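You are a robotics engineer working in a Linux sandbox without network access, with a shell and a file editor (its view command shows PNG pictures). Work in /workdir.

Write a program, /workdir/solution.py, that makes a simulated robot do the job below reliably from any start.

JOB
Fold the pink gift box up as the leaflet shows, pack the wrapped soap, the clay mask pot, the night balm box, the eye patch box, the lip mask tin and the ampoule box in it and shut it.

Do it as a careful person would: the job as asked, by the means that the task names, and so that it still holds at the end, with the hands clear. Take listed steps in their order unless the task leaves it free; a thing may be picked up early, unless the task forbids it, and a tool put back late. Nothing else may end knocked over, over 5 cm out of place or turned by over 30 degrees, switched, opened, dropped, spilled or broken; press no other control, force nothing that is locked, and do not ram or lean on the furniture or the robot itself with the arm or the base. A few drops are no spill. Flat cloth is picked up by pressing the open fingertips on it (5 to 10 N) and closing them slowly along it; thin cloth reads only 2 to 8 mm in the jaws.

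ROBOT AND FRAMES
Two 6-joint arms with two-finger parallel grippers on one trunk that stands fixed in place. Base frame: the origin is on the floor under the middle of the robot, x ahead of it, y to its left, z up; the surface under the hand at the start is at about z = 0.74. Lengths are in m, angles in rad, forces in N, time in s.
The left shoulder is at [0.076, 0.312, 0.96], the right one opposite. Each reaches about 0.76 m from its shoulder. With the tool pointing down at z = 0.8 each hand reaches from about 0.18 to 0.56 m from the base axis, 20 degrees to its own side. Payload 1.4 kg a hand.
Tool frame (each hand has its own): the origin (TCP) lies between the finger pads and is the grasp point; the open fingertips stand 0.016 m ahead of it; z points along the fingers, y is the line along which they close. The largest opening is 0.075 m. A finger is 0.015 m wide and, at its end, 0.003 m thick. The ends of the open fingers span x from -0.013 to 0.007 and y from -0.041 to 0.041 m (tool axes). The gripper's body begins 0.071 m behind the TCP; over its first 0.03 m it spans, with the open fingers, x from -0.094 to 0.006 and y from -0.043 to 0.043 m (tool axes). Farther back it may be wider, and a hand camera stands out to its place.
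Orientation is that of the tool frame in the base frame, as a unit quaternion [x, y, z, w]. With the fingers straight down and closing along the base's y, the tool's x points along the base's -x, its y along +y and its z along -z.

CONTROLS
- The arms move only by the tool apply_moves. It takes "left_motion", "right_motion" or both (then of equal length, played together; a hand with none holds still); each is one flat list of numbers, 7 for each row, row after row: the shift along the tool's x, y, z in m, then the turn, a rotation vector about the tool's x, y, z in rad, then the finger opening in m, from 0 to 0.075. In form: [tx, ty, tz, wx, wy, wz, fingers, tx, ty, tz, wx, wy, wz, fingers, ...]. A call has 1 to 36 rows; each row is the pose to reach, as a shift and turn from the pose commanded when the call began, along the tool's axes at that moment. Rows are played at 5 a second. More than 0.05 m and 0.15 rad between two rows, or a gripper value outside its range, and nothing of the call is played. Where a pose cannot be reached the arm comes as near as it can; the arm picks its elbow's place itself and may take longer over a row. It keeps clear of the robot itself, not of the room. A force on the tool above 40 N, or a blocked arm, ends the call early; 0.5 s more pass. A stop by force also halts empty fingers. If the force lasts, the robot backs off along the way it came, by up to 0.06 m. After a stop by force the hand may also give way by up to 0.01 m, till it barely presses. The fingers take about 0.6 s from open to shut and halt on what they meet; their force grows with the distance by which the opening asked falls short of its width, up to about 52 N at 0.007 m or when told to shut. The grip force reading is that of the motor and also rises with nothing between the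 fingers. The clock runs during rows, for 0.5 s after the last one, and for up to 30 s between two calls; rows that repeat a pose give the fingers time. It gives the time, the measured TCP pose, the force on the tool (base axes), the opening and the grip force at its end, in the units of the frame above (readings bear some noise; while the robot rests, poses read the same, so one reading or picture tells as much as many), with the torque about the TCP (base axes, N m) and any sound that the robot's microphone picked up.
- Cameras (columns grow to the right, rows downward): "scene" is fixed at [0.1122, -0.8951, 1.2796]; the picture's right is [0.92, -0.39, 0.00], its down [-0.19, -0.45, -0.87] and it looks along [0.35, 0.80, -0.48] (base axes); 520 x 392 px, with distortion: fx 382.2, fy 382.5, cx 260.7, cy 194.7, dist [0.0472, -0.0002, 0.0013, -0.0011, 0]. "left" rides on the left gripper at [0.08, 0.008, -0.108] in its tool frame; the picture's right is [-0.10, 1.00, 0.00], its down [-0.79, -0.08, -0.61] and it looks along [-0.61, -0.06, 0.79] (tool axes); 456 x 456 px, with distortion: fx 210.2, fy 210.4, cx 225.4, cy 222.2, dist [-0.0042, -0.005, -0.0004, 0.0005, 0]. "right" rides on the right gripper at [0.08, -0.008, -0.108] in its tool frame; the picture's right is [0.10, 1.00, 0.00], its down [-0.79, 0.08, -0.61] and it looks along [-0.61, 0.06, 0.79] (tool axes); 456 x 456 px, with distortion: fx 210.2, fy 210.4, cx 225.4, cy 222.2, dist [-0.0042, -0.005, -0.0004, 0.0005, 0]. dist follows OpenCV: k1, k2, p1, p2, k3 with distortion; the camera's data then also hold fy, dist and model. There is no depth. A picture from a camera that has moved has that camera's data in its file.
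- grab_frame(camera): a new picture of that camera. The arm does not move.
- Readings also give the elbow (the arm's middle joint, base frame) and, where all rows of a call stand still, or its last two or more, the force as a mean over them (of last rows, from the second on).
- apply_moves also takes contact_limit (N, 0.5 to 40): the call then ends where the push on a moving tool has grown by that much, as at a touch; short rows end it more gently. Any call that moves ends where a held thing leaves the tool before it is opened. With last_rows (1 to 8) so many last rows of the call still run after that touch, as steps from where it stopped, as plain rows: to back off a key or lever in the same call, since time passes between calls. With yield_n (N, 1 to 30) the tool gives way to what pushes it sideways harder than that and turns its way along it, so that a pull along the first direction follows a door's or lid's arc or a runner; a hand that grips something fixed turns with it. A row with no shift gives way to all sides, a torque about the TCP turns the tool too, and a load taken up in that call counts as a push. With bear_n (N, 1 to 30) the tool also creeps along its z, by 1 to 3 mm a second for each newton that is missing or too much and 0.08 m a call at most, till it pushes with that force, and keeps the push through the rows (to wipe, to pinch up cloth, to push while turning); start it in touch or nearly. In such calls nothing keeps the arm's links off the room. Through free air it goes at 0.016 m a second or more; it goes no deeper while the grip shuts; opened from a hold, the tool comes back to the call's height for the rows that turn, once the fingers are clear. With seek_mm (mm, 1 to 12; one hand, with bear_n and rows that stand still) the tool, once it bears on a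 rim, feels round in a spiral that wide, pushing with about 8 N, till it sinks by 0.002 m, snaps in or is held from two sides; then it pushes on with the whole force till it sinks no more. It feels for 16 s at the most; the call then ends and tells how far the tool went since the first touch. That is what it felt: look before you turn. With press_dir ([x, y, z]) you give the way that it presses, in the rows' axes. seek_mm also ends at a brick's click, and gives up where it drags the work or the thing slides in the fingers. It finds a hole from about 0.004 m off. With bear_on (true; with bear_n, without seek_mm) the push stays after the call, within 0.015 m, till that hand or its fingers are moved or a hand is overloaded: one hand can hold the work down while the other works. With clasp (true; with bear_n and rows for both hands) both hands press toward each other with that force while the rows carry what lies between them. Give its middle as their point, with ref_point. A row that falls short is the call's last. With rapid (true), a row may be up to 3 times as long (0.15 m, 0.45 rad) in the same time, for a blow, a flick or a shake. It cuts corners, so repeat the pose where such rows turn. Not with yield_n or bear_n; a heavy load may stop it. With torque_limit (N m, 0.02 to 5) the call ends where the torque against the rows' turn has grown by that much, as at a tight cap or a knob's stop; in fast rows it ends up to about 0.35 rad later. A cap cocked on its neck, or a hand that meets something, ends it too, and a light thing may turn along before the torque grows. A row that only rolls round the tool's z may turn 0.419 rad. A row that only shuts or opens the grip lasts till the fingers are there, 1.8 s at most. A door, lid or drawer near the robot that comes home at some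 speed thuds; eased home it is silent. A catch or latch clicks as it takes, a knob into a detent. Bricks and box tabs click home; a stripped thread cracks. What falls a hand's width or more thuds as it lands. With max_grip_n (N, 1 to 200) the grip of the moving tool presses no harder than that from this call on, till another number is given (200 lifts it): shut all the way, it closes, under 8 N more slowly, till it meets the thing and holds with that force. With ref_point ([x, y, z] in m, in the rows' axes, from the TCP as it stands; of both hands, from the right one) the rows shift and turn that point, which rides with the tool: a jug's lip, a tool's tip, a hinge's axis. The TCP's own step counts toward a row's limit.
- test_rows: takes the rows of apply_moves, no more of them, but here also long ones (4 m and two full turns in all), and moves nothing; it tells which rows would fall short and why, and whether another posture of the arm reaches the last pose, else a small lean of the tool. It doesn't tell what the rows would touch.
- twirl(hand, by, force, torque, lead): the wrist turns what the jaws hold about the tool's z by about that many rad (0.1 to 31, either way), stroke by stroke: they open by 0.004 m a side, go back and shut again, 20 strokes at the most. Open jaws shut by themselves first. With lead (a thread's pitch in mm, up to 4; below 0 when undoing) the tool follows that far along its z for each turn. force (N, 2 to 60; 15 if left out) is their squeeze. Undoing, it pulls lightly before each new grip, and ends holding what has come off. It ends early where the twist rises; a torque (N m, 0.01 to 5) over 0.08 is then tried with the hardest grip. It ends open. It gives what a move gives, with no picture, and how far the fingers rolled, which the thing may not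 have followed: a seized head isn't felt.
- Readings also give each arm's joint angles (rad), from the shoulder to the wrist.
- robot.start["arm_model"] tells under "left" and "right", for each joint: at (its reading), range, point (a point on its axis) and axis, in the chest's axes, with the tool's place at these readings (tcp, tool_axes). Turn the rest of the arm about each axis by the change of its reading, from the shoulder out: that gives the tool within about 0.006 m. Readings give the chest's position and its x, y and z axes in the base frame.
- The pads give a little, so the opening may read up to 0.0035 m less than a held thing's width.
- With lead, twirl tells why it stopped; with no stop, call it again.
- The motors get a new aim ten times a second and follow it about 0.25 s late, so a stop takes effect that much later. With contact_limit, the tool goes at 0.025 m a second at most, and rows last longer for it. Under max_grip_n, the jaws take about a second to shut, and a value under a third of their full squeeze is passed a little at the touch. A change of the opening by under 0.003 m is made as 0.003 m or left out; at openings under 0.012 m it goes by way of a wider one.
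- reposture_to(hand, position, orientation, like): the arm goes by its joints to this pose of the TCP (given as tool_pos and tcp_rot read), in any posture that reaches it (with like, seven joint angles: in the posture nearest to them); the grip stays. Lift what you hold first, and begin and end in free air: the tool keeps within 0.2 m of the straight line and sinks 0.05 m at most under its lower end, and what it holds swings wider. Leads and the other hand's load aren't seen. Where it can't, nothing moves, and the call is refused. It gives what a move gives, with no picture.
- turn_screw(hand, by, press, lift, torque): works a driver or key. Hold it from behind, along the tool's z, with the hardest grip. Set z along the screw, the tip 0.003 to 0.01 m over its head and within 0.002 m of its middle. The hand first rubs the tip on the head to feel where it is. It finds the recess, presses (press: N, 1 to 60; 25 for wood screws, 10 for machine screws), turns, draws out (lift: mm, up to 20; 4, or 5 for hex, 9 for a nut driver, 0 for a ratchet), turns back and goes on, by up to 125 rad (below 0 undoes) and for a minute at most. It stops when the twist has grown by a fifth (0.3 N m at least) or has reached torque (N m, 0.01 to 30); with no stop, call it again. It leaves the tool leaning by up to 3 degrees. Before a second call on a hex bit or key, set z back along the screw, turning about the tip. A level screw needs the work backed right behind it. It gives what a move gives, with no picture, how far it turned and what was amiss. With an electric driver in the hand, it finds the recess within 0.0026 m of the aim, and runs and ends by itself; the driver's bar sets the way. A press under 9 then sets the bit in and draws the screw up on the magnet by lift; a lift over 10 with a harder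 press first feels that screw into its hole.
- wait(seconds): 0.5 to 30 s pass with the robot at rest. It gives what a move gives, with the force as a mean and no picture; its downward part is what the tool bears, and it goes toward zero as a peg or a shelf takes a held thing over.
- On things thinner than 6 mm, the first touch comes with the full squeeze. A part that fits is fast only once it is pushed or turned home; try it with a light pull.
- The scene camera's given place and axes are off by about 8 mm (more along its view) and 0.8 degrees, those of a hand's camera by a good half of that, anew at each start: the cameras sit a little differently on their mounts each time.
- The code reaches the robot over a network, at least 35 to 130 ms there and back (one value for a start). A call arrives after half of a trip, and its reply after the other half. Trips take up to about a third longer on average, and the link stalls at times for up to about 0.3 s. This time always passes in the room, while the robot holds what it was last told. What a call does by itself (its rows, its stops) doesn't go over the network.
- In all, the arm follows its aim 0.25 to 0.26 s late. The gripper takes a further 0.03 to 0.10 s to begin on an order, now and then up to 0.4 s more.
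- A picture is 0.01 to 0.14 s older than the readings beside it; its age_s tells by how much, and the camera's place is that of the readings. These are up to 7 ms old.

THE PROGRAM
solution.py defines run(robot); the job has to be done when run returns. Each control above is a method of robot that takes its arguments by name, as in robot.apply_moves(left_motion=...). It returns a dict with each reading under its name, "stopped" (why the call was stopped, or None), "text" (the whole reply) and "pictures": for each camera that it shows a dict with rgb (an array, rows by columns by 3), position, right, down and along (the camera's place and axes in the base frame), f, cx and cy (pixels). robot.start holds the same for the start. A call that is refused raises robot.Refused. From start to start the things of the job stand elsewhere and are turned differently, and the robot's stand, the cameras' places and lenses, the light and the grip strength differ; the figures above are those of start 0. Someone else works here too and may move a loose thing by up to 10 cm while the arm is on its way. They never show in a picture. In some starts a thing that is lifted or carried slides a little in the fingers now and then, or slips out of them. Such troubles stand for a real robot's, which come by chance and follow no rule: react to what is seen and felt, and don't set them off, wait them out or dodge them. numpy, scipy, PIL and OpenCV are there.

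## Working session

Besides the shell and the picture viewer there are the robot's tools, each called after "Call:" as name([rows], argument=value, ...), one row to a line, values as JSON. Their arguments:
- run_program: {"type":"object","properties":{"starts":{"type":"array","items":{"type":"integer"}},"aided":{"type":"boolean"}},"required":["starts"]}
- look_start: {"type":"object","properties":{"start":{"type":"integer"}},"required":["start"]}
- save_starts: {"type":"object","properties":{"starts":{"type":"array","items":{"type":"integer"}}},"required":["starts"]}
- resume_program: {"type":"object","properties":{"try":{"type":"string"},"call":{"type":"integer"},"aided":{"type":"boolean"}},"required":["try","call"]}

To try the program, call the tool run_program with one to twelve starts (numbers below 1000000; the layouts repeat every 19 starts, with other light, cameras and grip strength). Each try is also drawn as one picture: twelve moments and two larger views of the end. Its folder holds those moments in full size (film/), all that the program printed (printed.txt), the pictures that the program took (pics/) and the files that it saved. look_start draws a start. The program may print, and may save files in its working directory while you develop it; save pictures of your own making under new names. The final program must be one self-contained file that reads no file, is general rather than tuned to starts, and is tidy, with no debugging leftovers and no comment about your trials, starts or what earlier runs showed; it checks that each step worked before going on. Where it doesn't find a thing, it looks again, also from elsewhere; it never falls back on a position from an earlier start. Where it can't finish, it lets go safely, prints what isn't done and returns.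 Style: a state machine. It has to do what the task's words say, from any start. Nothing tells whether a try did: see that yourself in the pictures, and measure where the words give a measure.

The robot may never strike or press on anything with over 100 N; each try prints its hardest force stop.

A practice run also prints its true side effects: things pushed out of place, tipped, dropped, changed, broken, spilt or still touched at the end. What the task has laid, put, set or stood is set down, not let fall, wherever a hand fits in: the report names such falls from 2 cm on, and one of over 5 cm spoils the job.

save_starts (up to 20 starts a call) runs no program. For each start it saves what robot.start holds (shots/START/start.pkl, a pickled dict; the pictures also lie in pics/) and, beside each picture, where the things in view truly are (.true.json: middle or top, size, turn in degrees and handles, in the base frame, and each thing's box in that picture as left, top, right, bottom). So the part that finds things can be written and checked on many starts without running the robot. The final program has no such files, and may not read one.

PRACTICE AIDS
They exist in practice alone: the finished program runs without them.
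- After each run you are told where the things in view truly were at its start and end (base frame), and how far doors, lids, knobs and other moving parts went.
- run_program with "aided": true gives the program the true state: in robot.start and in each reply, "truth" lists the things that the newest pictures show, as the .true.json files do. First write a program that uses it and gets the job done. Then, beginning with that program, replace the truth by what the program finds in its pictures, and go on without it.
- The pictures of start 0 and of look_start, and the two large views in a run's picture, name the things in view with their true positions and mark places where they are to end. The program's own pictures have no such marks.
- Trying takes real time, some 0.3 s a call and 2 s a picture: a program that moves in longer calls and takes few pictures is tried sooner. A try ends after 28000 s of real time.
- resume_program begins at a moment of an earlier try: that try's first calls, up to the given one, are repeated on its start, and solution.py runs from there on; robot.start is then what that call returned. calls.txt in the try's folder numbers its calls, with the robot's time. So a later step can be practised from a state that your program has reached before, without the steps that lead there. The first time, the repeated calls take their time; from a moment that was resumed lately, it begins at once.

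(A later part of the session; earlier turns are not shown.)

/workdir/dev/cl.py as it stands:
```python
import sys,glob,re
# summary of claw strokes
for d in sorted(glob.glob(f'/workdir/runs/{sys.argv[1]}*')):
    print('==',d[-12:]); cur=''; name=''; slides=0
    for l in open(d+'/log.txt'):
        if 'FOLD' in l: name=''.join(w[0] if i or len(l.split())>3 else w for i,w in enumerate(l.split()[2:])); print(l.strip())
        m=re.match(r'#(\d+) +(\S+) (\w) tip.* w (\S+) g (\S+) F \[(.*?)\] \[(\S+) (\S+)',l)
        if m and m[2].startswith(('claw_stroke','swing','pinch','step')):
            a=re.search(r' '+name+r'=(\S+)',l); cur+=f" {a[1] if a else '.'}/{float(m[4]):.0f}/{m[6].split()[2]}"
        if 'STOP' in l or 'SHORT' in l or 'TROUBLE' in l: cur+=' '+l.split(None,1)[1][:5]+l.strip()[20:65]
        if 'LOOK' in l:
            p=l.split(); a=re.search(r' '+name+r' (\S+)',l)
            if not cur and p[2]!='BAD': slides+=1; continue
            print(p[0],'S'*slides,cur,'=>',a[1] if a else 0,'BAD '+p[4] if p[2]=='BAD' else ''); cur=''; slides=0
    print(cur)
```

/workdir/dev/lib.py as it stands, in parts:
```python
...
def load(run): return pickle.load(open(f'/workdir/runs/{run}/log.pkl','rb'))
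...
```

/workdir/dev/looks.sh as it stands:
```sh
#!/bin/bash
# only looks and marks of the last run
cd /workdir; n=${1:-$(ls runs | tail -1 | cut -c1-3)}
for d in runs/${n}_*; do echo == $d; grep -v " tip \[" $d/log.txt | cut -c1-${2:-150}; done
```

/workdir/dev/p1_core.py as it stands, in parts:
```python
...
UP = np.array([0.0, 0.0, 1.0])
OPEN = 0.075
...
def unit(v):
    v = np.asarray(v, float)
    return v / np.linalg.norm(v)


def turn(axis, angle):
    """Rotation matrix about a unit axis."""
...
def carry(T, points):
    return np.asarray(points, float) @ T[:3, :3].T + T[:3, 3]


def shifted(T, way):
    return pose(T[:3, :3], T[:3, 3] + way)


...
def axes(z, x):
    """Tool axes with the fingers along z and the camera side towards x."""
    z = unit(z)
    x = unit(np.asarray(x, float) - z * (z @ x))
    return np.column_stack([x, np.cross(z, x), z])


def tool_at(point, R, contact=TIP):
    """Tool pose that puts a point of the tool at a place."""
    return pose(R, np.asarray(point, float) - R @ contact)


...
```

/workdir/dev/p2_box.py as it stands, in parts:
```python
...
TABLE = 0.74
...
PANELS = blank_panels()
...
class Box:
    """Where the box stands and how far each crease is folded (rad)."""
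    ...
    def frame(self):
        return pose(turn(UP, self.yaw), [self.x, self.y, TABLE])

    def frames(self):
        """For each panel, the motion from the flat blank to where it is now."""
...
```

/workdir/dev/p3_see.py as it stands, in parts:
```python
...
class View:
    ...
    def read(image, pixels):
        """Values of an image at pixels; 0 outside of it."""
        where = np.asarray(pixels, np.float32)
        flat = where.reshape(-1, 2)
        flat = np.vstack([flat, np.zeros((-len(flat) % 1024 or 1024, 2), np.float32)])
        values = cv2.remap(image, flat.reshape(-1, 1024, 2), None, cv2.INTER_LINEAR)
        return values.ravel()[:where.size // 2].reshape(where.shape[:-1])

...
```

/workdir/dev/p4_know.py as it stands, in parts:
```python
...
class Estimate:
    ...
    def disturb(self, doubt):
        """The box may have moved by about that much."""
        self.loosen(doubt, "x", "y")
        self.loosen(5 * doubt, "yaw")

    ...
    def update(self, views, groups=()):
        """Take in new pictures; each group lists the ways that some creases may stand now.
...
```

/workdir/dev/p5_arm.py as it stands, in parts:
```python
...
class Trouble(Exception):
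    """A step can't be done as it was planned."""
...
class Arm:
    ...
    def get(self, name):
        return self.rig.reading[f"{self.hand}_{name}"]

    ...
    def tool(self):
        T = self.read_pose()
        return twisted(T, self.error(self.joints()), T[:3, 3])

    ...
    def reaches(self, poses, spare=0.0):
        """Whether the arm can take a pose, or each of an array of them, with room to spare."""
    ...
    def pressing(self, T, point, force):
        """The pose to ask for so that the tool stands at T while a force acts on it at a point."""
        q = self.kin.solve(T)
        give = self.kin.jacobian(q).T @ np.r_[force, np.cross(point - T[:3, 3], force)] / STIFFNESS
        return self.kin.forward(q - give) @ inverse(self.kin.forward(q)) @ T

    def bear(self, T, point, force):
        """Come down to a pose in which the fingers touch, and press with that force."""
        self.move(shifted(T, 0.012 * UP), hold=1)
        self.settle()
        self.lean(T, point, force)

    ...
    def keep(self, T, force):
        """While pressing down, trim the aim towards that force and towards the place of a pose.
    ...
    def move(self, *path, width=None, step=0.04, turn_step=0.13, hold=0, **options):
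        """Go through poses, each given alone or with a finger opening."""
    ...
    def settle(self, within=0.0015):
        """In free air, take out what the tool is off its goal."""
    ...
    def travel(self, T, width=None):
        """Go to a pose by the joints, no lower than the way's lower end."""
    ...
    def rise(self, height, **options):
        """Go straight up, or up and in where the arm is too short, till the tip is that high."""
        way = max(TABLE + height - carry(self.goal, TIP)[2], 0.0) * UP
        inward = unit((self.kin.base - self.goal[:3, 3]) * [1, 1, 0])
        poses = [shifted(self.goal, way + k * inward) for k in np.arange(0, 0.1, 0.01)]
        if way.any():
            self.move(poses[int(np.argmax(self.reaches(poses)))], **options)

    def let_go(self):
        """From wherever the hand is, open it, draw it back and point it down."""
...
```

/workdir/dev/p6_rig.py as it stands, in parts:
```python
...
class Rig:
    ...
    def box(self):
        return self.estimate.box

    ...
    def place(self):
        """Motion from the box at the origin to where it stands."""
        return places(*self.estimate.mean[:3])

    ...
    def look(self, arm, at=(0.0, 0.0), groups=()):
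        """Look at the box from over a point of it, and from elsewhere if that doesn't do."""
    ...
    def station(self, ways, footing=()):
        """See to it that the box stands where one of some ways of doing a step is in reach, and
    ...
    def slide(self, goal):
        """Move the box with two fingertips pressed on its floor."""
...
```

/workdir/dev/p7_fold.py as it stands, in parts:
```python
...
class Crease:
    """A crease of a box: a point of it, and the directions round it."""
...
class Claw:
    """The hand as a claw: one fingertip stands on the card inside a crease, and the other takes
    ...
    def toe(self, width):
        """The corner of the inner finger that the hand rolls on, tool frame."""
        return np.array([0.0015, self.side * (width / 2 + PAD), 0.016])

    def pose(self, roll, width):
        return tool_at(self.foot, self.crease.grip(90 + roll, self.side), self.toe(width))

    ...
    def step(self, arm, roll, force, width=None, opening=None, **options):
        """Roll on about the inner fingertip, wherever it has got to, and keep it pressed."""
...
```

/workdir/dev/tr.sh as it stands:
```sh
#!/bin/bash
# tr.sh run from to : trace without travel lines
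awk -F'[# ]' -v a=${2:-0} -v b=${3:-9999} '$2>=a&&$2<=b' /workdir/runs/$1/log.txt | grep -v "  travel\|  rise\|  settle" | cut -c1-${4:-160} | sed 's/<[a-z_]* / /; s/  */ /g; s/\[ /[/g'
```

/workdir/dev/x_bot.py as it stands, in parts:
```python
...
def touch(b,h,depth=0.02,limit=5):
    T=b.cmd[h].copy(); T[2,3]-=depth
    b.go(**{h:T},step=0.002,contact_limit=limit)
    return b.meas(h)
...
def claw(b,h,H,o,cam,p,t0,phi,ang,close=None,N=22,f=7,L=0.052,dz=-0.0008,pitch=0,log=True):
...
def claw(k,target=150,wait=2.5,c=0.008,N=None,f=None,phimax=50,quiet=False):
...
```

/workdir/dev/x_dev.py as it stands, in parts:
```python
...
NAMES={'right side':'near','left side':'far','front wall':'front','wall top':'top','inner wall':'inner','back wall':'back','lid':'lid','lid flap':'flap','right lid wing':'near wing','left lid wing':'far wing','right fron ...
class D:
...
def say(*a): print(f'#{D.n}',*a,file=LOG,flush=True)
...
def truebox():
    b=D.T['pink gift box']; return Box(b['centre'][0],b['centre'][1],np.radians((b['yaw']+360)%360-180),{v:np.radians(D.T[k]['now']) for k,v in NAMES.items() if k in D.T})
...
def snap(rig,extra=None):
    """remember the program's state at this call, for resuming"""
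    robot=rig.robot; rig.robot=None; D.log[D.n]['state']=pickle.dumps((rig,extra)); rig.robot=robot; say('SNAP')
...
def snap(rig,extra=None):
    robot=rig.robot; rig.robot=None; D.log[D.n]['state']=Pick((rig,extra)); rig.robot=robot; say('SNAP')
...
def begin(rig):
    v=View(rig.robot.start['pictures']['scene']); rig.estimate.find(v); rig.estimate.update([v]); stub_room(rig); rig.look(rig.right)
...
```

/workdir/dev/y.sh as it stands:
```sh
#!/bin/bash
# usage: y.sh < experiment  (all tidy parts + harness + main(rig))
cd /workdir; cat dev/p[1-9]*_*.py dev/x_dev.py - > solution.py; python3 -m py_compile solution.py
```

```bash
cd /workdir; dev/tr.sh 030_start0 25 46 130; dev/tr.sh 030_start14 130 150 130; dev/tr.sh 030_start14 12 22 170
```

```text
#25 LOOK good True 0.68 at 0.428 -0.203 3 err [0.1 -0.4 -0.8] 0.4s
#27 hook r tip [550 -196 19] err [-1 -1 4] w 74.9 g 0 F [-1 0 2] [428 -201 0 y4 t0] 
#29 hook r tip [548 -196 3] err [-3 -1 1] w 74.6 g 0 F [0 0 4] [428 -201 0 y4 t0] 
#30 hook r tip [543 -194 0] err [23 -2 5] w 74.9 g 1 F [6 0 12] [428 -201 0 y4 t0] 
#31 hook r tip [542 -194 -2] err [27 -2 7] w 74.9 g 2 F [6 0 13] [428 -201 0 y4 t0] 
#32 hook r tip [542 -195 -2] err [28 -2 8] w 74.9 g 1 F [6 0 15] [428 -201 0 y4 t0] 
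#33 hook r tip [542 -195 -2] err [28 -2 8] w 74.9 g 1 F [-3 -2 14] [428 -201 0 y4 t0] 
#34 hook r tip [542 -195 -2] err [28 -2 8] w 74.9 g 1 F [-2 -2 13] [428 -201 0 y4 t0] 
#35 hook r tip [542 -195 -2] err [28 -2 8] w 74.9 g 1 F [-2 -2 13] [428 -201 0 y4 t0] 
#36 hook r tip [545 -195 0] err [3 0 3] w 74.9 g 0 F [5 2 4] [428 -201 0 y4 t0] 
#37 step r tip [544 -195 -4] err [12 -11 18] w 74.6 g 0 F [-5 -1 21] [428 -201 0 y4 t0] 
#38 step r tip [543 -197 -6] err [12 -13 20] w 67.1 g 4 F [2 1 23] [431 -200 0 y4 t0] 
#39 step r tip [535 -197 -3] err [2 -11 20] w 47.8 g 0 F [0 1 25] [431 -200 0 y3 t0] 
#40 step r tip [528 -196 -1] err [12 -8 21] w 34.8 g 0 F [-1 -1 22] [431 -200 0 y3 t0] 
#41 step r tip [550 -194 5] err [8 -3 12] w 74.9 g 0 F [-5 -2 7] [431 -200 0 y3 t0] 
#42 claw_stroke r tip [558 -193 81] err [8 1 2] w 74.9 g 0 F [-9 -2 0] [431 -200 0 y3 t0] 
#46 LOOK good True 0.69 at 0.431 -0.201 3 err [-0.1 1.1 0.1] 0.4s
#131 hook r tip [295 -208 15] err [-6 -4 -1] w 75.0 g 0 F [0 1 3] [420 -225 0 y-10 t0] near=10
#133 hook r tip [300 -205 2] err [-1 -1 0] w 75.0 g 0 F [-1 0 3] [420 -225 0 y-10 t0] near=10
#134 hook r tip [304 -209 1] err [-18 4 -1] w 75.0 g 0 F [-7 0 6] [420 -225 0 y-10 t0] near=10
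#135 hook r tip [304 -210 -1] err [-22 5 -2] w 75.0 g 0 F [-8 1 11] [420 -225 0 y-10 t0] near=10
#136 hook r tip [304 -210 -1] err [-23 5 -1] w 75.0 g 1 F [-6 -2 18] [420 -225 0 y-10 t0] near=10
#137 hook r tip [304 -209 -1] err [-23 5 0] w 75.0 g 0 F [-4 -1 16] [420 -225 0 y-10 t0] near=10
#138 hook r tip [304 -209 -1] err [-22 5 0] w 75.0 g 0 F [-5 -1 16] [420 -225 0 y-10 t0] near=10
#139 hook r tip [304 -209 -1] err [-22 5 0] w 75.0 g 0 F [-3 -1 16] [420 -225 0 y-10 t0] near=10
#140 hook r tip [302 -208 -2] err [-2 1 1] w 74.9 g 0 F [-1 -1 12] [420 -225 0 y-10 t0] near=10
#141 step r tip [296 -210 -4] err [10 16 7] w 74.6 g 0 F [5 -2 27] [420 -225 0 y-10 t0] near=10
#142 step r tip [288 -209 -4] err [8 18 9] w 54.2 g 6 F [0 0 26] [417 -224 0 y-10 t0] near=10
#143 step r tip [290 -210 -2] err [20 15 8] w 51.8 g 5 F [-1 3 16] [416 -224 0 y-10 t0] near=13
#144 step r tip [289 -211 0] err [10 16 7] w 51.6 g 4 F [0 3 22] [416 -224 0 y-10 t0] near=19
#145 step r tip [288 -211 2] err [4 17 9] w 49.0 g 8 F [0 4 21] [416 -224 0 y-10 t0] near=24
#146 step r tip [289 -211 4] err [-1 18 10] w 49.0 g 8 F [1 3 23] [416 -224 0 y-10 t0] near=28
#147 step r tip [290 -211 6] err [-6 18 13] w 48.8 g 7 F [2 5 24] [416 -224 0 y-10 t0] near=34
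#148 step r tip [293 -211 9] err [-12 18 19] w 48.6 g 7 F [2 4 21] [416 -224 0 y-10 t0] near=42
#149 step r tip [297 -211 12] err [-18 17 25] w 48.4 g 5 F [4 4 20] [416 -224 0 y-10 t0] near=50
#150 step r tip [298 -211 13] err [-22 17 30] w 48.2 g 4 F [3 3 21] [416 -224 0 y-10 t0] near=55
#12 let_go r tip [528 -77 26] err [-10 -5 -81] w 75.0 g 0 F [6 4 -2] [392 -91 0 y2 t0] 
#12 SHORT an: row 2 (row 2: the arm can't take that pose from this posture; short by 0.016 m and 0.017 rad)
#12 STOP stopped in row 3 (right hand): the force on the tool passed its limit at 40 N (the readings are from after the
#13 let_go r tip [532 -75 28] err [4 3 2] w 75.0 g 0 F [-7 -4 0] [392 -91 0 y2 t0] 
#14 let_go r tip [534 -73 32] err [6 3 -58] w 75.0 g 0 F [7 4 -1] [392 -91 0 y2 t0] 
#14 SHORT an: row 3 (row 3: the arm can't take that pose from this posture; short by 0.011 m and 0.0 rad)
#14 STOP stopped in row 3 (right hand): the force on the tool passed its limit at 40 N (the readings are from after the
#18 LOOK good True 0.62 at 0.391 -0.086 2 err [-0.9 7. -0.4] 0.4s
#20 hook r tip [517 -80 15] err [4 1 0] w 74.9 g 0 F [-5 -1 10] [392 -91 0 y2 t0] 
```

```bash
cd /workdir
dev/y.sh <<'E'
def trial(rig,name,side,first=-2,force=20,pre=0.061,sq=6,pitch=0,skew=0,gap=0.009):
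    arm=rig.right; b=truebox(); c=carry(b.frame(),[0,-0.002,0]); rig.estimate.place(Box(c[0],c[1],b.yaw),0.003)
    cr=Crease(rig.box,name); claw=Claw(cr,side,OPEN-cr.length-gap)
    grip=cr.grip
    cr.grip=lambda d,s: turn(UP,np.radians(skew))@grip(d,s)@turn([0,1,0],np.radians(pitch))
    T=claw.pose(first,OPEN)
    if not arm.reaches([T,claw.pose(9,OPEN)]).all(): say('TRIAL unreachable'); return
    arm.travel(shifted(T,0.02*UP),OPEN); arm.move(shifted(T,0.010*UP),hold=1); arm.settle(0.002)
    arm.move(shifted(T,-0.003*UP),step=0.005); arm.trim=np.zeros(3)
    claw.step(arm,first,force); claw.step(arm,first,force)
    f0=arm.get('force')[2]
    if pre: claw.step(arm,first,force,pre,pre,hold=1,max_grip_n=25)
    w0=arm.get('gripper_width'); g0=arm.get('grip_force')
    claw.step(arm,first,force,cr.length+0.002,hold=1 if pre else 3,max_grip_n=sq)
    w1=arm.get('gripper_width'); f1=arm.get('force')[2]
    key=[k for k,v in NAMES.items() if v==name][0]; out=[]
    for r in (3,8):
        claw.step(arm,r,force); out.append(f"{D.T[key]['now']:.0f}{'' if key in D.fresh else '?'}/{arm.get('gripper_width')*1000:.0f}/{arm.get('force')[2]:.0f}")
    say('TRIAL',name,side,f'first {first} F {force} pre {pre} sq {sq} pitch {pitch} skew {skew}: f {f0:.0f} {f1:.0f} w {w0*1000:.0f} g{g0:.0f} {w1*1000:.0f} ->',*out)
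    arm.width=arm.get('gripper_width'); claw.step(arm,8,8,OPEN,OPEN,step=0.012,max_grip_n=200); arm.trim=np.zeros(3)
    claw.foot=carry(arm.tool(),claw.toe(OPEN)); arm.move(shifted(claw.pose(4,OPEN),0.02*UP))
def main(rig):
    begin(rig)
    rig.slide(np.array([0.40,-0.26,0.0]))
    for name in ('far','near'):
        rig.right.rise(0.06)
        for kw in (dict(),dict(pre=0),dict(first=0),dict(first=-4),dict(force=12),dict(force=28),dict(sq=10),dict(pitch=8),dict(pitch=-8),dict(skew=10),dict(skew=-10),dict(first=2),dict()):
            cr=Crease(rig.box,name)
            side=[s for s in (1,-1) if rig.right.reaches(Claw(cr,s,0.014).pose(9,OPEN))][0]
            try: trial(rig,name,side,**kw)
            except Halt: rig.right.let_go()
E
```

```text
(no output)
```

Call:
run_program(starts=[0,5], aided=true)

```text
start 0: the program ran to its end; ended at 331 s after 301 calls; force stops 7, the hardest at 48 N; side effects: none; picture: runs/031_start0/film.png
truly, at the start (base frame, m): pink gift box middle [0.423, -0.202, 0.741], turned -176.0 degrees; wrapped soap middle [0.517, 0.177, 0.755], turned -103.0 degrees; pink gift box inside top [0.423, -0.203, 0.742], turned -176.0 degrees; clay mask pot middle [0.505, 0.088, 0.755], turned -86.0 degrees; night balm box middle [0.585, 0.077, 0.755], turned -104.0 degrees; eye patch box middle [0.438, 0.188, 0.754], turned -94.0 degrees; lip mask tin middle [0.426, 0.099, 0.753], turned -107.0 degrees; ampoule box middle [0.597, 0.166, 0.753], turned -95.0 degrees; pink gift box right front ear middle [0.294, -0.11, 0.741], turned to -0.0 degrees (shut 90.0, open 0.0); pink gift box inner wall middle [0.411, -0.045, 0.741], turned to -0.0 degrees (shut 90.0, open 0.0); pink gift box wall top middle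 [0.414, -0.073, 0.741], turned to -0.0 degrees (shut 90.0, open 0.0); pink gift box front wall middle [0.416, -0.101, 0.741], turned to -0.0 degrees (shut 90.0, open 0.0); pink gift box right side middle [0.301, -0.211, 0.741], turned to 0.0 degrees (shut 90.0, open 0.0); pink gift box right back ear middle [0.309, -0.31, 0.741], turned to 0.0 degrees (shut 90.0, open 0.0); pink gift box left front ear middle [0.537, -0.092, 0.741], turned to -0.0 degrees (shut 90.0, open 0.0); pink gift box back wall middle [0.43, -0.302, 0.741], turned to -0.0 degrees (shut 90.0, open 0.0)
truly, at the end (base frame, m): pink gift box middle [0.406, -0.24, 0.741], turned -177.0 degrees; wrapped soap middle [0.517, 0.177, 0.755], turned -103.0 degrees; pink gift box inside top [0.406, -0.241, 0.742], turned -177.0 degrees; clay mask pot middle [0.505, 0.088, 0.755], turned -86.0 degrees; night balm box middle [0.585, 0.077, 0.755], turned -104.0 degrees; eye patch box middle [0.438, 0.188, 0.754], turned -94.0 degrees; lip mask tin middle [0.426, 0.099, 0.753], turned -107.0 degrees; ampoule box middle [0.597, 0.166, 0.753], turned -95.0 degrees; pink gift box right side middle [0.284, -0.246, 0.741], turned to 0.0 degrees (shut 90.0, open 0.0); pink gift box right back ear middle [0.29, -0.346, 0.741], turned to 0.1 degrees (shut 90.0, open 0.0); pink gift box right front ear middle [0.28, -0.144, 0.741], turned to 0.0 degrees (shut 90.0, open 0.0); pink gift box back wall middle [0.411, -0.341, 0.741], turned to -0.0 degrees (shut 90.0, open 0.0); pink gift box front wall middle [0.402, -0.139, 0.741], turned to 0.0 degrees (shut 90.0, open 0.0); pink gift box wall top middle [0.4, -0.111, 0.741], turned to -0.0 degrees (shut 90.0, open 0.0); pink gift box right lid wing middle [0.303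, -0.446, 0.741], turned to 0.0 degrees (shut 90.0, open 0.0); pink gift box inner wall middle [0.399, -0.083, 0.741], turned to -0.0 degrees (shut 90.0, open 0.0)
truly, parts that move: pink gift box right front ear turns from 90 (shut) to 0 (open) degrees: -0 at the start, -0 to 0.1 on the way, 0 at the end; pink gift box inner wall turns from 90 (shut) to 0 (open) degrees: -0 at the start, -0 to -0 on the way, -0 at the end; pink gift box wall top turns from 90 (shut) to 0 (open) degrees: -0 at the start, -0 to -0 on the way, -0 at the end; pink gift box front wall turns from 90 (shut) to 0 (open) degrees: -0 at the start, -0 to 0.1 on the way, 0 at the end; pink gift box right side turns from 90 (shut) to 0 (open) degrees: 0 at the start, 0 to 10.2 on the way, 0 at the end; pink gift box right back ear turns from 90 (shut) to 0 (open) degrees: 0 at the start, 0 to 0.1 on the way, 0.1 at the end; pink gift box left front ear turns from 90 (shut) to 0 (open) degrees: -0 at the start, -0 to 0.1 on the way, 0.1 at the end; pink gift box back wall turns from 90 (shut) to 0 (open) degrees: -0 at the start, -0 to 0.1 on the way, -0 at the end

start 5: the program ran to its end; ended at 334 s after 314 calls; force stops 3, the hardest at 55 N; side effects: none; picture: runs/031_start5/film.png
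truly, at the start (base frame, m): pink gift box middle [0.446, -0.199, 0.741], turned 176.0 degrees; wrapped soap middle [0.505, 0.244, 0.755], turned -86.0 degrees; pink gift box inside top [0.446, -0.2, 0.742], turned 176.0 degrees; clay mask pot middle [0.52, 0.155, 0.755], turned -69.0 degrees; night balm box middle [0.599, 0.169, 0.755], turned -87.0 degrees; eye patch box middle [0.426, 0.231, 0.754], turned -77.0 degrees; lip mask tin middle [0.441, 0.142, 0.753], turned -90.0 degrees; ampoule box middle [0.584, 0.257, 0.753], turned -78.0 degrees; pink gift box right front ear middle [0.332, -0.089, 0.741], turned to -0.0 degrees (shut 90.0, open 0.0); pink gift box right side middle [0.324, -0.19, 0.741], turned to 0.0 degrees (shut 90.0, open 0.0); goods tray middle [0.512, 0.2, 0.747], turned -81.0 degrees; pink gift box inner wall middle [0.458, -0.042, 0.741], turned to -0.0 degrees (shut 90.0, open 0.0); pink gift box wall top middle [0.456, -0.07, 0.741], turned to -0.0 degrees (shut 90.0, open 0.0); pink gift box front wall middle [0.453, -0.099, 0.741], turned to -0.0 degrees (shut 90.0, open 0.0); pink gift box right back ear middle [0.317, -0.29, 0.741], turned to 0.0 degrees (shut 90.0, open 0.0); pink gift box back wall middle [0.438, -0.299, 0.741], turned to -0.0 degrees (shut 90.0, open 0.0)
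truly, at the end (base frame, m): pink gift box middle [0.381, -0.252, 0.741], turned -179.0 degrees; wrapped soap middle [0.505, 0.244, 0.755], turned -86.0 degrees; pink gift box inside top [0.381, -0.253, 0.742], turned -179.0 degrees; clay mask pot middle [0.52, 0.155, 0.755], turned -69.0 degrees; night balm box middle [0.599, 0.169, 0.755], turned -87.0 degrees; eye patch box middle [0.426, 0.231, 0.754], turned -77.0 degrees; lip mask tin middle [0.441, 0.142, 0.753], turned -90.0 degrees; ampoule box middle [0.584, 0.257, 0.753], turned -78.0 degrees; pink gift box right side middle [0.259, -0.254, 0.741], turned to 0.0 degrees (shut 90.0, open 0.0); pink gift box right front ear middle [0.257, -0.153, 0.741], turned to 0.1 degrees (shut 90.0, open 0.0); pink gift box right back ear middle [0.261, -0.354, 0.741], turned to 0.2 degrees (shut 90.0, open 0.0); pink gift box front wall middle [0.378, -0.151, 0.741], turned to 0.0 degrees (shut 90.0, open 0.0); pink gift box back wall middle [0.383, -0.352, 0.741], turned to 0.0 degrees (shut 90.0, open 0.0); pink gift box wall top middle [0.378, -0.122, 0.741], turned to -0.0 degrees (shut 90.0, open 0.0); pink gift box right lid wing middle [0.273, -0.455, 0.741], turned to 0.0 degrees (shut 90.0, open 0.0); pink gift box inner wall middle [0.377, -0.095, 0.741], turned to -0.0 degrees (shut 90.0, open 0.0)
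truly, parts that move: pink gift box right front ear turns from 90 (shut) to 0 (open) degrees: -0 at the start, -0 to 0.1 on the way, 0.1 at the end; pink gift box right side turns from 90 (shut) to 0 (open) degrees: 0 at the start, 0 to 13 on the way, 0 at the end; pink gift box inner wall turns from 90 (shut) to 0 (open) degrees: -0 at the start, -0 to -0 on the way, -0 at the end; pink gift box wall top turns from 90 (shut) to 0 (open) degrees: -0 at the start, -0 to -0 on the way, -0 at the end; pink gift box front wall turns from 90 (shut) to 0 (open) degrees: -0 at the start, -0 to 0.1 on the way, 0 at the end; pink gift box right back ear turns from 90 (shut) to 0 (open) degrees: 0 at the start, 0 to 0.2 on the way, 0.2 at the end; pink gift box back wall turns from 90 (shut) to 0 (open) degrees: -0 at the start, -0 to 0.1 on the way, 0 at the end; pink gift box left side turns from 90 (shut) to 0 (open) degrees: 0 at the start, 0 to 14.1 on the way, 0.1 at the end
```

```bash
cd /workdir; dev/looks.sh 031 130
```

```text
== runs/031_start0
#0 LOOK good True 0.71 at 0.416 -0.205 4 err [-7.3 -1.5 -0.1]  0.1s
#3 LOOK good True 0.66 at 0.422 -0.204 4 err [-0.9  0.5 -0.3]  0.2s
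#13 LOOK good True 0.64 at 0.403 -0.246 2 err [-1.2 -0.5 -0.5]  0.2s
#23 TRIAL far 1 first -2 F 20 pre 0.061 sq 6 pitch 0 skew 0: f 24 23 w 62 g10 62 -> 0/54/23 0/53/23
#34 TRIAL far 1 first -2 F 20 pre 0 sq 6 pitch 0 skew 0: f 24 25 w 75 g0 62 -> 6/62/25 13/62/22
#46 TRIAL far 1 first 0 F 20 pre 0.061 sq 6 pitch 0 skew 0: f 24 24 w 61 g0 54 -> 0/54/24 0/54/23
#58 TRIAL far 1 first -4 F 20 pre 0.061 sq 6 pitch 0 skew 0: f 24 26 w 61 g0 54 -> 6/54/24 0/54/21
#70 TRIAL far 1 first -2 F 12 pre 0.061 sq 6 pitch 0 skew 0: f 15 16 w 64 g14 59 -> 6/59/15 11/59/13
#82 TRIAL far 1 first -2 F 28 pre 0.061 sq 6 pitch 0 skew 0: f 31 34 w 65 g20 65 -> 8/65/30 14/64/30
#94 TRIAL far 1 first -2 F 20 pre 0.061 sq 10 pitch 0 skew 0: f 24 24 w 62 g8 62 -> 6/62/22 0/54/23
#106 TRIAL far 1 first -2 F 20 pre 0.061 sq 6 pitch 8 skew 0: f 26 23 w 63 g13 63 -> 6/63/23 12/62/22
#118 TRIAL far 1 first -2 F 20 pre 0.061 sq 6 pitch -8 skew 0: f 24 24 w 64 g18 64 -> 6/64/22 12/64/23
#130 TRIAL far 1 first -2 F 20 pre 0.061 sq 6 pitch 0 skew 10: f 25 23 w 67 g25 67 -> 7/67/22 14/67/23
#142 TRIAL far 1 first -2 F 20 pre 0.061 sq 6 pitch 0 skew -10: f 24 22 w 66 g24 66 -> 6/66/23 0/55/21
#154 TRIAL far 1 first 2 F 20 pre 0.061 sq 6 pitch 0 skew 0: f 24 24 w 61 g0 54 -> 0/54/23 0/54/22
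#166 TRIAL far 1 first -2 F 20 pre 0.061 sq 6 pitch 0 skew 0: f 23 23 w 62 g3 62 -> 6/61/24 0/53/23
#179 TRIAL near 1 first -2 F 20 pre 0.061 sq 6 pitch 0 skew 0: f 27 17 w 61 g0 55 -> 0/55/22 0/55/22
#189 TRIAL near 1 first -2 F 20 pre 0 sq 6 pitch 0 skew 0: f 27 24 w 74 g0 56 -> 0/55/15 0/55/18
#200 TRIAL near 1 first 0 F 20 pre 0.061 sq 6 pitch 0 skew 0: f 26 26 w 64 g16 64 -> 3/64/19 10/64/20
#211 TRIAL near 1 first -4 F 20 pre 0.061 sq 6 pitch 0 skew 0: f 8 6 w 62 g0 54 -> 0/54/6 0/54/28
#224 TRIAL near 1 first -2 F 12 pre 0.061 sq 6 pitch 0 skew 0: f -2 1 w 61 g0 54 -> 0/54/1 0/54/6
#236 STOP stopped in row 1 (right hand): the force on the tool passed its limit at 43 N (the readings are from after the
#245 STOP stopped in row 1 (right hand): the force on the tool passed its limit at 43 N (the readings are from after the
#254 STOP stopped in row 1 (right hand): the force on the tool passed its limit at 42 N (the readings are from after the
#261 STOP stopped in row 1 (right hand): the force on the tool passed its limit at 48 N (the readings are from after the
#270 STOP stopped in row 1 (right hand): the force on the tool passed its limit at 46 N (the readings are from after the
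#279 STOP stopped in row 1 (right hand): the force on the tool passed its limit at 47 N (the readings are from after the
#292 TRIAL near 1 first 2 F 20 pre 0.061 sq 6 pitch 0 skew 0: f 35 23 w 63 g15 64 -> 2/64/23 9/63/23
#299 STOP stopped in row 1 (right hand): the force on the tool passed its limit at 45 N (the readings are from after the
== runs/031_start5
#0 LOOK good True 0.75 at 0.437 -0.199 -4 err [-9.2  1.5  0. ]  0.1s
#3 LOOK good True 0.68 at 0.446 -0.205 -5 err [ 0.4 -3.6 -0.6]  0.2s
#14 LOOK good True 0.64 at 0.405 -0.251 -2 err [-0.2 -5.4 -0.2]  0.2s
#24 TRIAL far 1 first -2 F 20 pre 0.061 sq 6 pitch 0 skew 0: f 24 23 w 65 g21 65 -> 1/54/23 1/54/20
#35 TRIAL far 1 first -2 F 20 pre 0 sq 6 pitch 0 skew 0: f 25 24 w 74 g0 65 -> 8/65/24 14/64/23
#47 TRIAL far 1 first 0 F 20 pre 0.061 sq 6 pitch 0 skew 0: f 26 25 w 60 g0 54 -> 0/54/21 0/54/23
#59 TRIAL far 1 first -4 F 20 pre 0.061 sq 6 pitch 0 skew 0: f 24 24 w 60 g0 54 -> 1/53/24 1/53/22
#71 TRIAL far 1 first -2 F 12 pre 0.061 sq 6 pitch 0 skew 0: f 19 13 w 63 g9 63 -> 6/63/16 12/63/14
#83 TRIAL far 1 first -2 F 28 pre 0.061 sq 6 pitch 0 skew 0: f 34 35 w 64 g15 65 -> 8/64/29 14/64/30
#95 TRIAL far 1 first -2 F 20 pre 0.061 sq 10 pitch 0 skew 0: f 25 24 w 66 g25 66 -> 7/66/22 14/66/22
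#106 TRIAL far 1 first -2 F 20 pre 0.061 sq 6 pitch 8 skew 0: f 25 24 w 65 g20 66 -> 6/66/22 13/65/22
#118 TRIAL far 1 first -2 F 20 pre 0.061 sq 6 pitch -8 skew 0: f 26 23 w 66 g26 66 -> 7/66/22 13/66/22
#130 TRIAL far 1 first -2 F 20 pre 0.061 sq 6 pitch 0 skew 10: f 26 22 w 69 g23 70 -> 8/69/21 0/64/22
#142 TRIAL far 1 first -2 F 20 pre 0.061 sq 6 pitch 0 skew -10: f 26 24 w 67 g24 68 -> 7/67/22 13/67/23
#154 TRIAL far 1 first 2 F 20 pre 0.061 sq 6 pitch 0 skew 0: f 24 24 w 61 g0 54 -> 0/54/23 0/54/21
#166 TRIAL far 1 first -2 F 20 pre 0.061 sq 6 pitch 0 skew 0: f 26 24 w 65 g21 66 -> 7/66/21 14/65/21
#180 TRIAL near 1 first -2 F 20 pre 0.061 sq 6 pitch 0 skew 0: f 27 16 w 60 g0 54 -> 0/54/22 0/54/22
#191 TRIAL near 1 first -2 F 20 pre 0 sq 6 pitch 0 skew 0: f 26 23 w 74 g0 56 -> 0/53/20 0/53/22
#203 TRIAL near 1 first 0 F 20 pre 0.061 sq 6 pitch 0 skew 0: f 23 25 w 63 g7 63 -> 3/63/23 10/63/24
#215 TRIAL near 1 first -4 F 20 pre 0.061 sq 6 pitch 0 skew 0: f 26 21 w 60 g0 54 -> -0/55/16 -0/54/25
#227 TRIAL near 1 first -2 F 12 pre 0.061 sq 6 pitch 0 skew 0: f 20 12 w 61 g0 54 -> 0/55/9 0/54/22
#235 STOP stopped in row 1 (right hand): the force on the tool passed its limit at 49 N (the readings are from after the
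#247 TRIAL near 1 first -2 F 20 pre 0.061 sq 10 pitch 0 skew 0: f 28 22 w 73 g21 72 -> 0/62/20 0/53/21
#260 TRIAL near 1 first -2 F 20 pre 0.061 sq 6 pitch 8 skew 0: f 25 24 w 66 g25 66 -> 0/54/16 0/54/24
#267 STOP stopped in row 1 (right hand): the force on the tool passed its limit at 55 N (the readings are from after the
#280 TRIAL near 1 first -2 F 20 pre 0.061 sq 6 pitch 0 skew 10: f 30 23 w 64 g14 63 -> 6/63/18 13/62/24
#287 STOP stopped in row 1 (right hand): the force on the tool passed its limit at 46 N (the readings are from after the
#299 TRIAL near 1 first 2 F 20 pre 0.061 sq 6 pitch 0 skew 0: f 33 21 w 63 g6 63 -> 0/53/20 0/53/22
#312 TRIAL near 1 first -2 F 20 pre 0.061 sq 6 pitch 0 skew 0: f 32 18 w 61 g0 58 -> 6/56/17 12/54/24
```

```bash
cd /workdir && dev/tr.sh 031_start0 168 176 130; dev/tr.sh 031_start0 204 238 130 | cut -c1-75; python3 - <<'E'
import pickle,numpy as np
L=pickle.load(open('/workdir/runs/031_start0/log.pkl','rb'))
for n in (17,18,171,172,173,234,235,236):
    l=L[n]['last']; print(n,l['right_joint angles'],l['right_ft_torque'],l['right_force'])
print(L[236]['last']['text'][:500])
E
```

```text
#168 trial r tip [543 -235 24] err [10 1 1] w 74.9 g 0 F [-6 -1 2] [411 -241 0 y2 t0] 
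#171 trial r tip [290 -250 10] err [-2 -1 0] w 74.9 g 0 F [-1 0 3] [411 -241 0 y2 t0] 
#173 trial r tip [290 -249 0] err [-2 0 2] w 74.6 g 0 F [-5 -4 21] [411 -241 0 y2 t0] 
#174 step r tip [285 -252 -2] err [10 14 7] w 74.6 g 0 F [5 0 29] [411 -241 0 y2 t0] 
#175 step r tip [285 -253 -2] err [13 16 9] w 74.6 g 0 F [4 1 27] [411 -241 0 y2 t0] 
#176 step r tip [287 -253 -1] err [7 16 9] w 60.6 g 0 F [-5 2 22] [411 -241 0 y2 t0] 
#204 trial r tip [284 -253 9] err [-1 -1 0] w 74.9 g 0 F [-1 -2 2] [404 -24
#205 trial r tip [279 -253 -1] err [-6 -1 3] w 74.9 g 0 F [-1 -6 31] [404 -
#206 step r tip [275 -255 -2] err [12 15 9] w 74.4 g 0 F [6 0 39] [404 -242
#207 step r tip [281 -255 3] err [21 17 13] w 74.6 g 0 F [4 1 8] [404 -242 
#208 step r tip [287 -257 4] err [13 15 9] w 61.6 g 0 F [-2 1 0] [404 -242 
#209 step r tip [284 -258 2] err [11 16 7] w 54.3 g 0 F [-1 2 6] [404 -242 
#210 step r tip [287 -257 2] err [19 18 4] w 54.3 g 0 F [-1 0 6] [405 -243 
#211 step r tip [286 -257 3] err [8 17 6] w 53.8 g 0 F [-2 -6 28] [405 -243
#211 TRIAL near 1 first -4 F 20 pre 0.061 sq 6 pitch 0 skew 0: f 8 6 w 62 g
#212 step r tip [277 -256 6] err [6 9 5] w 74.4 g 0 F [0 -7 22] [405 -242 0
#213 trial r tip [289 -247 31] err [12 9 8] w 74.9 g 0 F [2 0 -2] [405 -242
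#215 trial r tip [295 -241 21] err [10 11 11] w 74.9 g 0 F [-1 0 2] [405 -2
#218 trial r tip [283 -248 0] err [-3 3 3] w 74.9 g 0 F [0 -7 30] [405 -242
#219 step r tip [287 -243 5] err [13 16 10] w 74.9 g 0 F [1 -1 -4] [405 -24
#220 step r tip [291 -238 8] err [12 15 8] w 74.9 g 0 F [0 -1 -2] [405 -242
#221 step r tip [304 -234 10] err [13 15 6] w 60.8 g 0 F [-3 0 2] [405 -242
#222 step r tip [309 -230 8] err [12 15 4] w 53.8 g 0 F [-3 -2 1] [405 -242
#223 step r tip [317 -226 6] err [18 15 1] w 53.8 g 0 F [-3 -1 1] [405 -242
#224 step r tip [327 -223 4] err [16 13 0] w 53.8 g 0 F [-1 -2 6] [406 -242
#224 TRIAL near 1 first -2 F 12 pre 0.061 sq 6 pitch 0 skew 0: f -2 1 w 61 
#225 step r tip [317 -223 6] err [6 9 3] w 74.1 g 0 F [-3 -10 28] [406 -241
#226 trial r tip [327 -214 35] err [10 8 13] w 74.9 g 0 F [3 0 1] [407 -241
#228 trial r tip [298 -239 21] err [10 12 11] w 74.9 g 0 F [-1 0 2] [407 -2
#231 trial r tip [286 -248 1] err [-2 3 4] w 74.6 g 0 F [1 -5 27] [407 -241
#232 step r tip [285 -249 1] err [18 23 10] w 74.6 g 0 F [2 1 -1] [407 -241
#233 step r tip [285 -251 0] err [19 23 10] w 74.6 g 0 F [2 0 14] [407 -241
#234 step r tip [285 -250 -2] err [10 25 9] w 61.9 g 6 F [-7 -3 27] [406 -2
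#235 step r tip [279 -250 -4] err [10 24 9] w 58.0 g 13 F [-1 -5 39] [406 -
#236 step r tip [282 -248 0] err [26 25 13] w 59.5 g 0 F [-3 -5 23] [406 -2
#236 STOP stopped in row 1 (right hand): the force on the tool passed its l
#237 let_go r tip [278 -248 2] err [-4 0 1] w 74.9 g 0 F [-2 -2 5] [408 -24
#238 let_go r tip [289 -248 86] err [7 1 -4] w 74.9 g 0 F [-1 -2 -2] [408 -
17 [0.223, 1.047, 0.0, 1.152, 0.97, 1.566, -1.386] [0.12, -0.16, -0.02] [-6.5, -0.7, 6.2]
18 [0.22, 1.047, 0.0, 1.162, 0.96, 1.56, -1.386] [0.07, -0.79, 0.0] [-0.4, 1.5, 21.6]
171 [0.035, 0.246, 0.0, 2.545, 0.318, 1.573, 1.557] [-0.05, 0.05, 0.04] [-0.6, 0.4, 3.2]
172 [0.037, 0.248, 0.0, 2.541, 0.318, 1.573, 1.559] [-0.05, 0.01, 0.04] [-1.7, -1.0, 0.8]
173 [0.037, 0.293, 0.0, 2.546, 0.274, 1.567, 1.56] [0.0, -0.7, -0.17] [-4.6, -3.5, 21.3]
234 [0.019, 0.3, 0.0, 2.557, 0.267, 1.55, 1.536] [-0.2, -0.89, -0.19] [-6.9, -2.8, 27.0]
235 [0.026, 0.293, 0.0, 2.581, 0.248, 1.555, 1.536] [-0.37, 0.11, 0.1] [-0.6, -4.8, 39.2]
236 [0.024, 0.29, 0.0, 2.557, 0.284, 1.548, 1.534] [-0.16, -0.67, -0.17] [-2.9, -4.7, 22.9]
time: 254.0
left_tool_pos: [0.244, 0.4814, 1.0032]
left_tcp_rot: [-0.005, 1.0, 0.003, -0.001]
left_force: [-0.4, -0.2, -0.1]
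left_ft_torque: [0.01, -0.01, 0.0]
left_gripper_width: 0.0749
left_grip_force: 0.1
left_joint angles: [-0.67, 0.075, 0.0, 1.655, 1.408, 1.576, -0.66]
left_elbow: [0.091, 0.3251, 1.2231]
right_tool_pos: [0.2838, -0.2467, 0.7571]
right_tcp_rot: [0.685, 0.728, 0.012, -0.004]
right_force: [-2.9, -4.7, 22.9]
right_ft_torque: [-0.16, -0.67, -0.17]
right_gripper_width: 0.0595
rig
```

```bash
cd /workdir
cat > dev/p7_fold.py <<'E'


# ---------------------------------------------------------------- folding

PAD = 0.003                             # thickness of a fingertip
PRESS = 19.0                            # N with which the claw stands on the card


class Crease:
    """A crease of a box: a point of it, and the directions round it."""

    def __init__(self, box, name, along=0.0):
        panel = PANELS[name]
        T = box.frames()[panel.parent]
        self.point, self.length = carry(T, panel.hinge + along * panel.axis), panel.length
        self.out, self.up, self.axis = T[:3, :3] @ panel.out, T[:3, 2], T[:3, :3] @ panel.axis

    def way(self, degrees):
        """Direction of the panel when it is folded that far."""
        return self.out * math.cos(math.radians(degrees)) + self.up * math.sin(math.radians(degrees))

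    def at(self, radius, degrees):
        return self.point + radius * self.way(degrees)

    def grip(self, degrees, side, pitch=0.0):
        """Tool axes for taking the panel by its faces, over its edge."""
        return axes(-self.way(degrees), side * self.axis) @ turn([0, 1, 0], math.radians(pitch))


class Claw:
    """The hand as a claw for a panel that lies flat: one fingertip stands on the card inside the
    crease, and the other takes the panel's edge by friction and brings it up as the hand rolls."""

    def __init__(self, crease, side, pitch):
        self.crease, self.side, self.pitch = crease, side, pitch
        self.inset = OPEN - crease.length - 0.009

    def sole(self, width, share):
        """A point between the inner fingertip (share 0) and the outer one (1), tool frame."""
        return np.array([0.0015 - 0.0055 * np.sign(self.pitch),
                         self.side * (width / 2 + PAD) * (1 - 2 * share), 0.016])

    def pose(self, roll, width=OPEN, share=0.0, place=None):
        if place is None:
            place = self.crease.at(-self.inset - PAD, 0)
        return tool_at(place, self.crease.grip(90 + roll, self.side, self.pitch),
                       self.sole(width, share))

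    def poses(self, roll):
        """The farthest poses of a stroke."""
        return [self.pose(0), shifted(self.pose(0), 0.07 * UP), self.pose(roll, 0.06)]

    def press(self, arm, rolls, share, opening=None, force=PRESS, **options):
        """Roll about the point that the hand stands on, wherever that has got to."""
        now = arm.get("gripper_width")
        place = carry(arm.tool(), self.sole(now, share))
        arm.move(*[arm.pressing(self.pose(roll, opening or now, share, place), place, force * UP)
                   for roll in rolls], turn_step=0.149, **options)
        arm.keep(None, force)

    def bite(self, arm, roll, flat):
        """Stand on the card and close on the edge. At a flat panel both fingertips have to be
        down, and the fingers then stall. It gives the roll at which they do, or None."""
        share, shut = 0.4 if flat else 0.0, self.inset + self.crease.length - 0.005
        self.press(arm, [roll], share)
        for _ in range(4):
            before = arm.tool()[:3, 3]
            arm.move(width=shut, hold=2, max_grip_n=25)
            if not flat or arm.get("grip_force") > 8:
                return roll
            outward = (arm.tool()[:3, 3] - before) @ self.crease.out > 0.002
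            roll += 1.4 if outward else -1.4
            arm.move(width=OPEN, hold=1)
            self.press(arm, [roll], share)
        return None

    def stroke(self, arm, roll, last, flat):
        arm.rise(0.08)
        arm.travel(shifted(self.pose(roll), 0.07 * UP), OPEN)
        arm.touch(self.pose(roll))
        level = self.bite(arm, roll, flat)
        if level is not None:
            roll = level + 6
            self.press(arm, [roll], 0, width=self.crease.length - 0.002, max_grip_n=6)
            while roll < last and arm.get("gripper_width") > self.crease.length:
                rolls = np.minimum(roll + np.array([6.5, 13]), last)
                self.press(arm, np.unique(rolls), 0)
                roll = rolls[-1]
        arm.width = arm.get("gripper_width")
        self.press(arm, [roll], 0.4 * (level is None), OPEN, 8, width=OPEN, max_grip_n=200)
        arm.trim, place = np.zeros(3), carry(arm.tool(), self.sole(OPEN, 0))
        arm.move(self.pose(roll, place=place + 0.012 * UP), self.pose(0, place=place + 0.08 * UP),
                 step=0.02)
        return level


def over_fold(rest):
    """How far a crease has to be folded to stay at an angle when let go."""
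    return rest / 0.68 + 20


def raised(rig, name):
    """The angle at which a panel's edge stands over its crease."""
    return rig.estimate.angle(name) + (rig.estimate.angle("top") if name == "inner" else 0)


def claw_up(rig, name, along, attempt):
    """Bring a flat panel's edge off the table by one stroke."""
    arm, crease = rig.right, Crease(rig.model, name, along)
    footing = [crease.at(-0.03, 0), crease.at(crease.length + 0.02, 0)]
    kinds = [(side, pitch) for pitch in np.roll([8, -8], attempt) for side in (1, -1)]
    for least in (42, 34, 26):
        way = rig.station([[(arm, Claw(crease, *kind).poses(least))] for kind in kinds], footing)
        if way is not None:
            break
    else:
        raise Trouble(f"there is no room to bring the {name} panel within reach")
    claw = Claw(Crease(rig.box, name, along), *kinds[way])
    last = max(r for r in range(least, 49) if r == least or arm.reaches(claw.poses(r)).all())
    inward = unit((arm.kin.base - claw.crease.point) * [1, 1, 0])
    level = -0.8 + 1.2 * inward @ claw.crease.out      # under load the arm tips the hand outward
    flat = raised(rig, name) < 5
    claw.stroke(arm, level if flat else level + 2.5, last, flat)


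class Pinch:
    """The hand holds a panel by its faces, over its edge, and swings it about the crease."""
    LIFT = 0.005                        # the crease is held a little off the table

    def __init__(self, crease, angle, side, pitch):
        self.crease, self.angle, self.side, self.pitch = crease, angle, side, pitch
        self.first = float(np.clip(52 + angle, 55, max(angle, 90)))
        room = (crease.at(crease.length, angle)[2] - TABLE - 0.003) / crease.way(self.first)[2]
        self.depth = min(room - 0.006 * abs(math.sin(math.radians(pitch))), 0.02)

    def pose(self, angle, lift=0.0, aside=0.0):
        """With the panel's edge between the fingers, at an angle of the panel."""
        R = self.crease.grip(max(angle, self.first), self.side, self.pitch)
        edge = self.crease.at(self.crease.length, angle) + lift * UP
        return tool_at(edge - self.depth * self.crease.way(max(angle, self.first))
                       + aside * R[:, 1] * self.side, R)

    def approach(self):
        """Over the edge and round it, with the outer finger just clear of it."""
        T = self.pose(self.angle, aside=0.008)
        return [shifted(T, 0.075 * UP), shifted(T, 0.015 * UP - 0.012 * T[:3, 2]), T]

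    def poses(self, last):
        return self.approach() + [self.pose(a, self.LIFT) for a in np.linspace(self.first, last, 5)]

    def take(self, arm):
        over, near, T = self.approach()
        arm.rise(0.08)
        arm.travel(over, 0.044)
        arm.move(near, hold=1)
        arm.settle()
        arm.move(T, step=0.01)
        arm.move((self.pose(self.angle), 0.012), step=0.004)
        arm.move(width=0, hold=2, max_grip_n=12)

    def swing(self, arm, last):
        """Fold the panel that far, let it come back to where it stays, and let go."""
        count = int((last - self.angle) / 8) + 2
        arm.move(*[self.pose(a, self.LIFT * min(k / 3, 1)) for k, a in
                   enumerate(np.linspace(self.angle, last, count))][1:], hold=2, max_grip_n=35)
        rest = max(0.68 * (last - 20) + 4, self.first)
        arm.move(*[self.pose(a, 0.5 * self.LIFT) for a in np.linspace(last, rest, 8)[1:]])
        arm.move(width=0.04, hold=1, max_grip_n=200)
        arm.move(shifted(arm.goal, 0.04 * self.crease.way(rest)))


def swing_up(rig, name, along, target, least):
    """Pinch a panel whose edge is off the table and fold it to a target angle, or as near to that
    as the arm gets. It tells whether there was room for that."""
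    arm, angle = rig.right, raised(rig, name)
    crease = Crease(rig.model, name, along)
    kinds = [(side, pitch) for pitch in (0, 15, -15, 28, -28) for side in (1, -1)]
    footing = [crease.at(-0.02, 0)]
    for last in np.linspace(target, least, 3):
        way = rig.station([[(arm, Pinch(crease, angle, *kind).poses(last))] for kind in kinds],
                          footing)
        if way is not None:
            pinch = Pinch(Crease(rig.box, name, along), raised(rig, name), *kinds[way])
            pinch.take(arm)
            pinch.swing(arm, last)
            return True
    return False


def fold_flat(rig, name, goal, least, along=0.0, at=(0.0, 0.0)):
    """Fold a panel up from the table till it stays at about the goal angle."""
    target = over_fold(goal)
    for attempt in range(P.get('tries',16)):
        angle = raised(rig, name)
        if angle > least:
            return
        try:
            swung = angle > 14 and swing_up(rig, name, along, target, over_fold(least + 4))
            if not swung:
                claw_up(rig, name, along, attempt)
        except Halt:
            swung = True
            rig.right.let_go()
        rig.estimate.disturb(0.01)
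        angles = np.radians(np.arange(0, 112 if swung else angle + 40, 3))
        rig.look(rig.right, at, [[{name: a} for a in angles]])
    raise Trouble(f"the {name} panel doesn't stay up")
P={}
E
python3 - <<'E'
s=open('/workdir/dev/p5_arm.py').read()
s=s.replace('''    def bear(self''','''    def touch(self, T):
        """Come down to about a pose, till the fingers stand on what is there."""
        self.move(shifted(T, 0.01 * UP), hold=1)
        self.settle()
        free = self.get("force")[2]
        for depth in np.arange(0.001, 0.012, 0.002):
            self.move(shifted(T, -depth * UP), step=0.006)
            if self.get("force")[2] - free > 7:
                break
        self.trim = np.zeros(3)

    def bear(self''')
open('/workdir/dev/p5_arm.py','w').write(s)
s=open('/workdir/dev/cl.py').read()
s=s.replace("('claw_stroke','swing','pinch','step')","('stroke','swing','take','press','bite')").replace('''f" {a[1]''','''f" {m[2][0] if m[2][0]!='p' else ''}{a[1]''')
open('/workdir/dev/cl.py','w').write(s)
E
dev/y.sh <<'E'
def main(rig):
    begin(rig)
    P.update(tries=6)
    for n,goal,least,along,at in (('near',82,68,0,(0,0)),('far',82,68,0,(0,0)),('near wing',82,68,None,(0,-.2)),('far wing',82,68,None,(0,-.2)),('flap',85,70,0,(0,-.22)),('inner',80,60,0,(0,.1))):
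        say('FOLD',n)
        if along is None: along=-0.015*PANELS[n].axis[1]
        try: fold_flat(rig,n,goal,least,along,at)
        except Trouble as e: say('TROUBLE',e)
        snap(rig,n)
E
```

```text
(no output)
```

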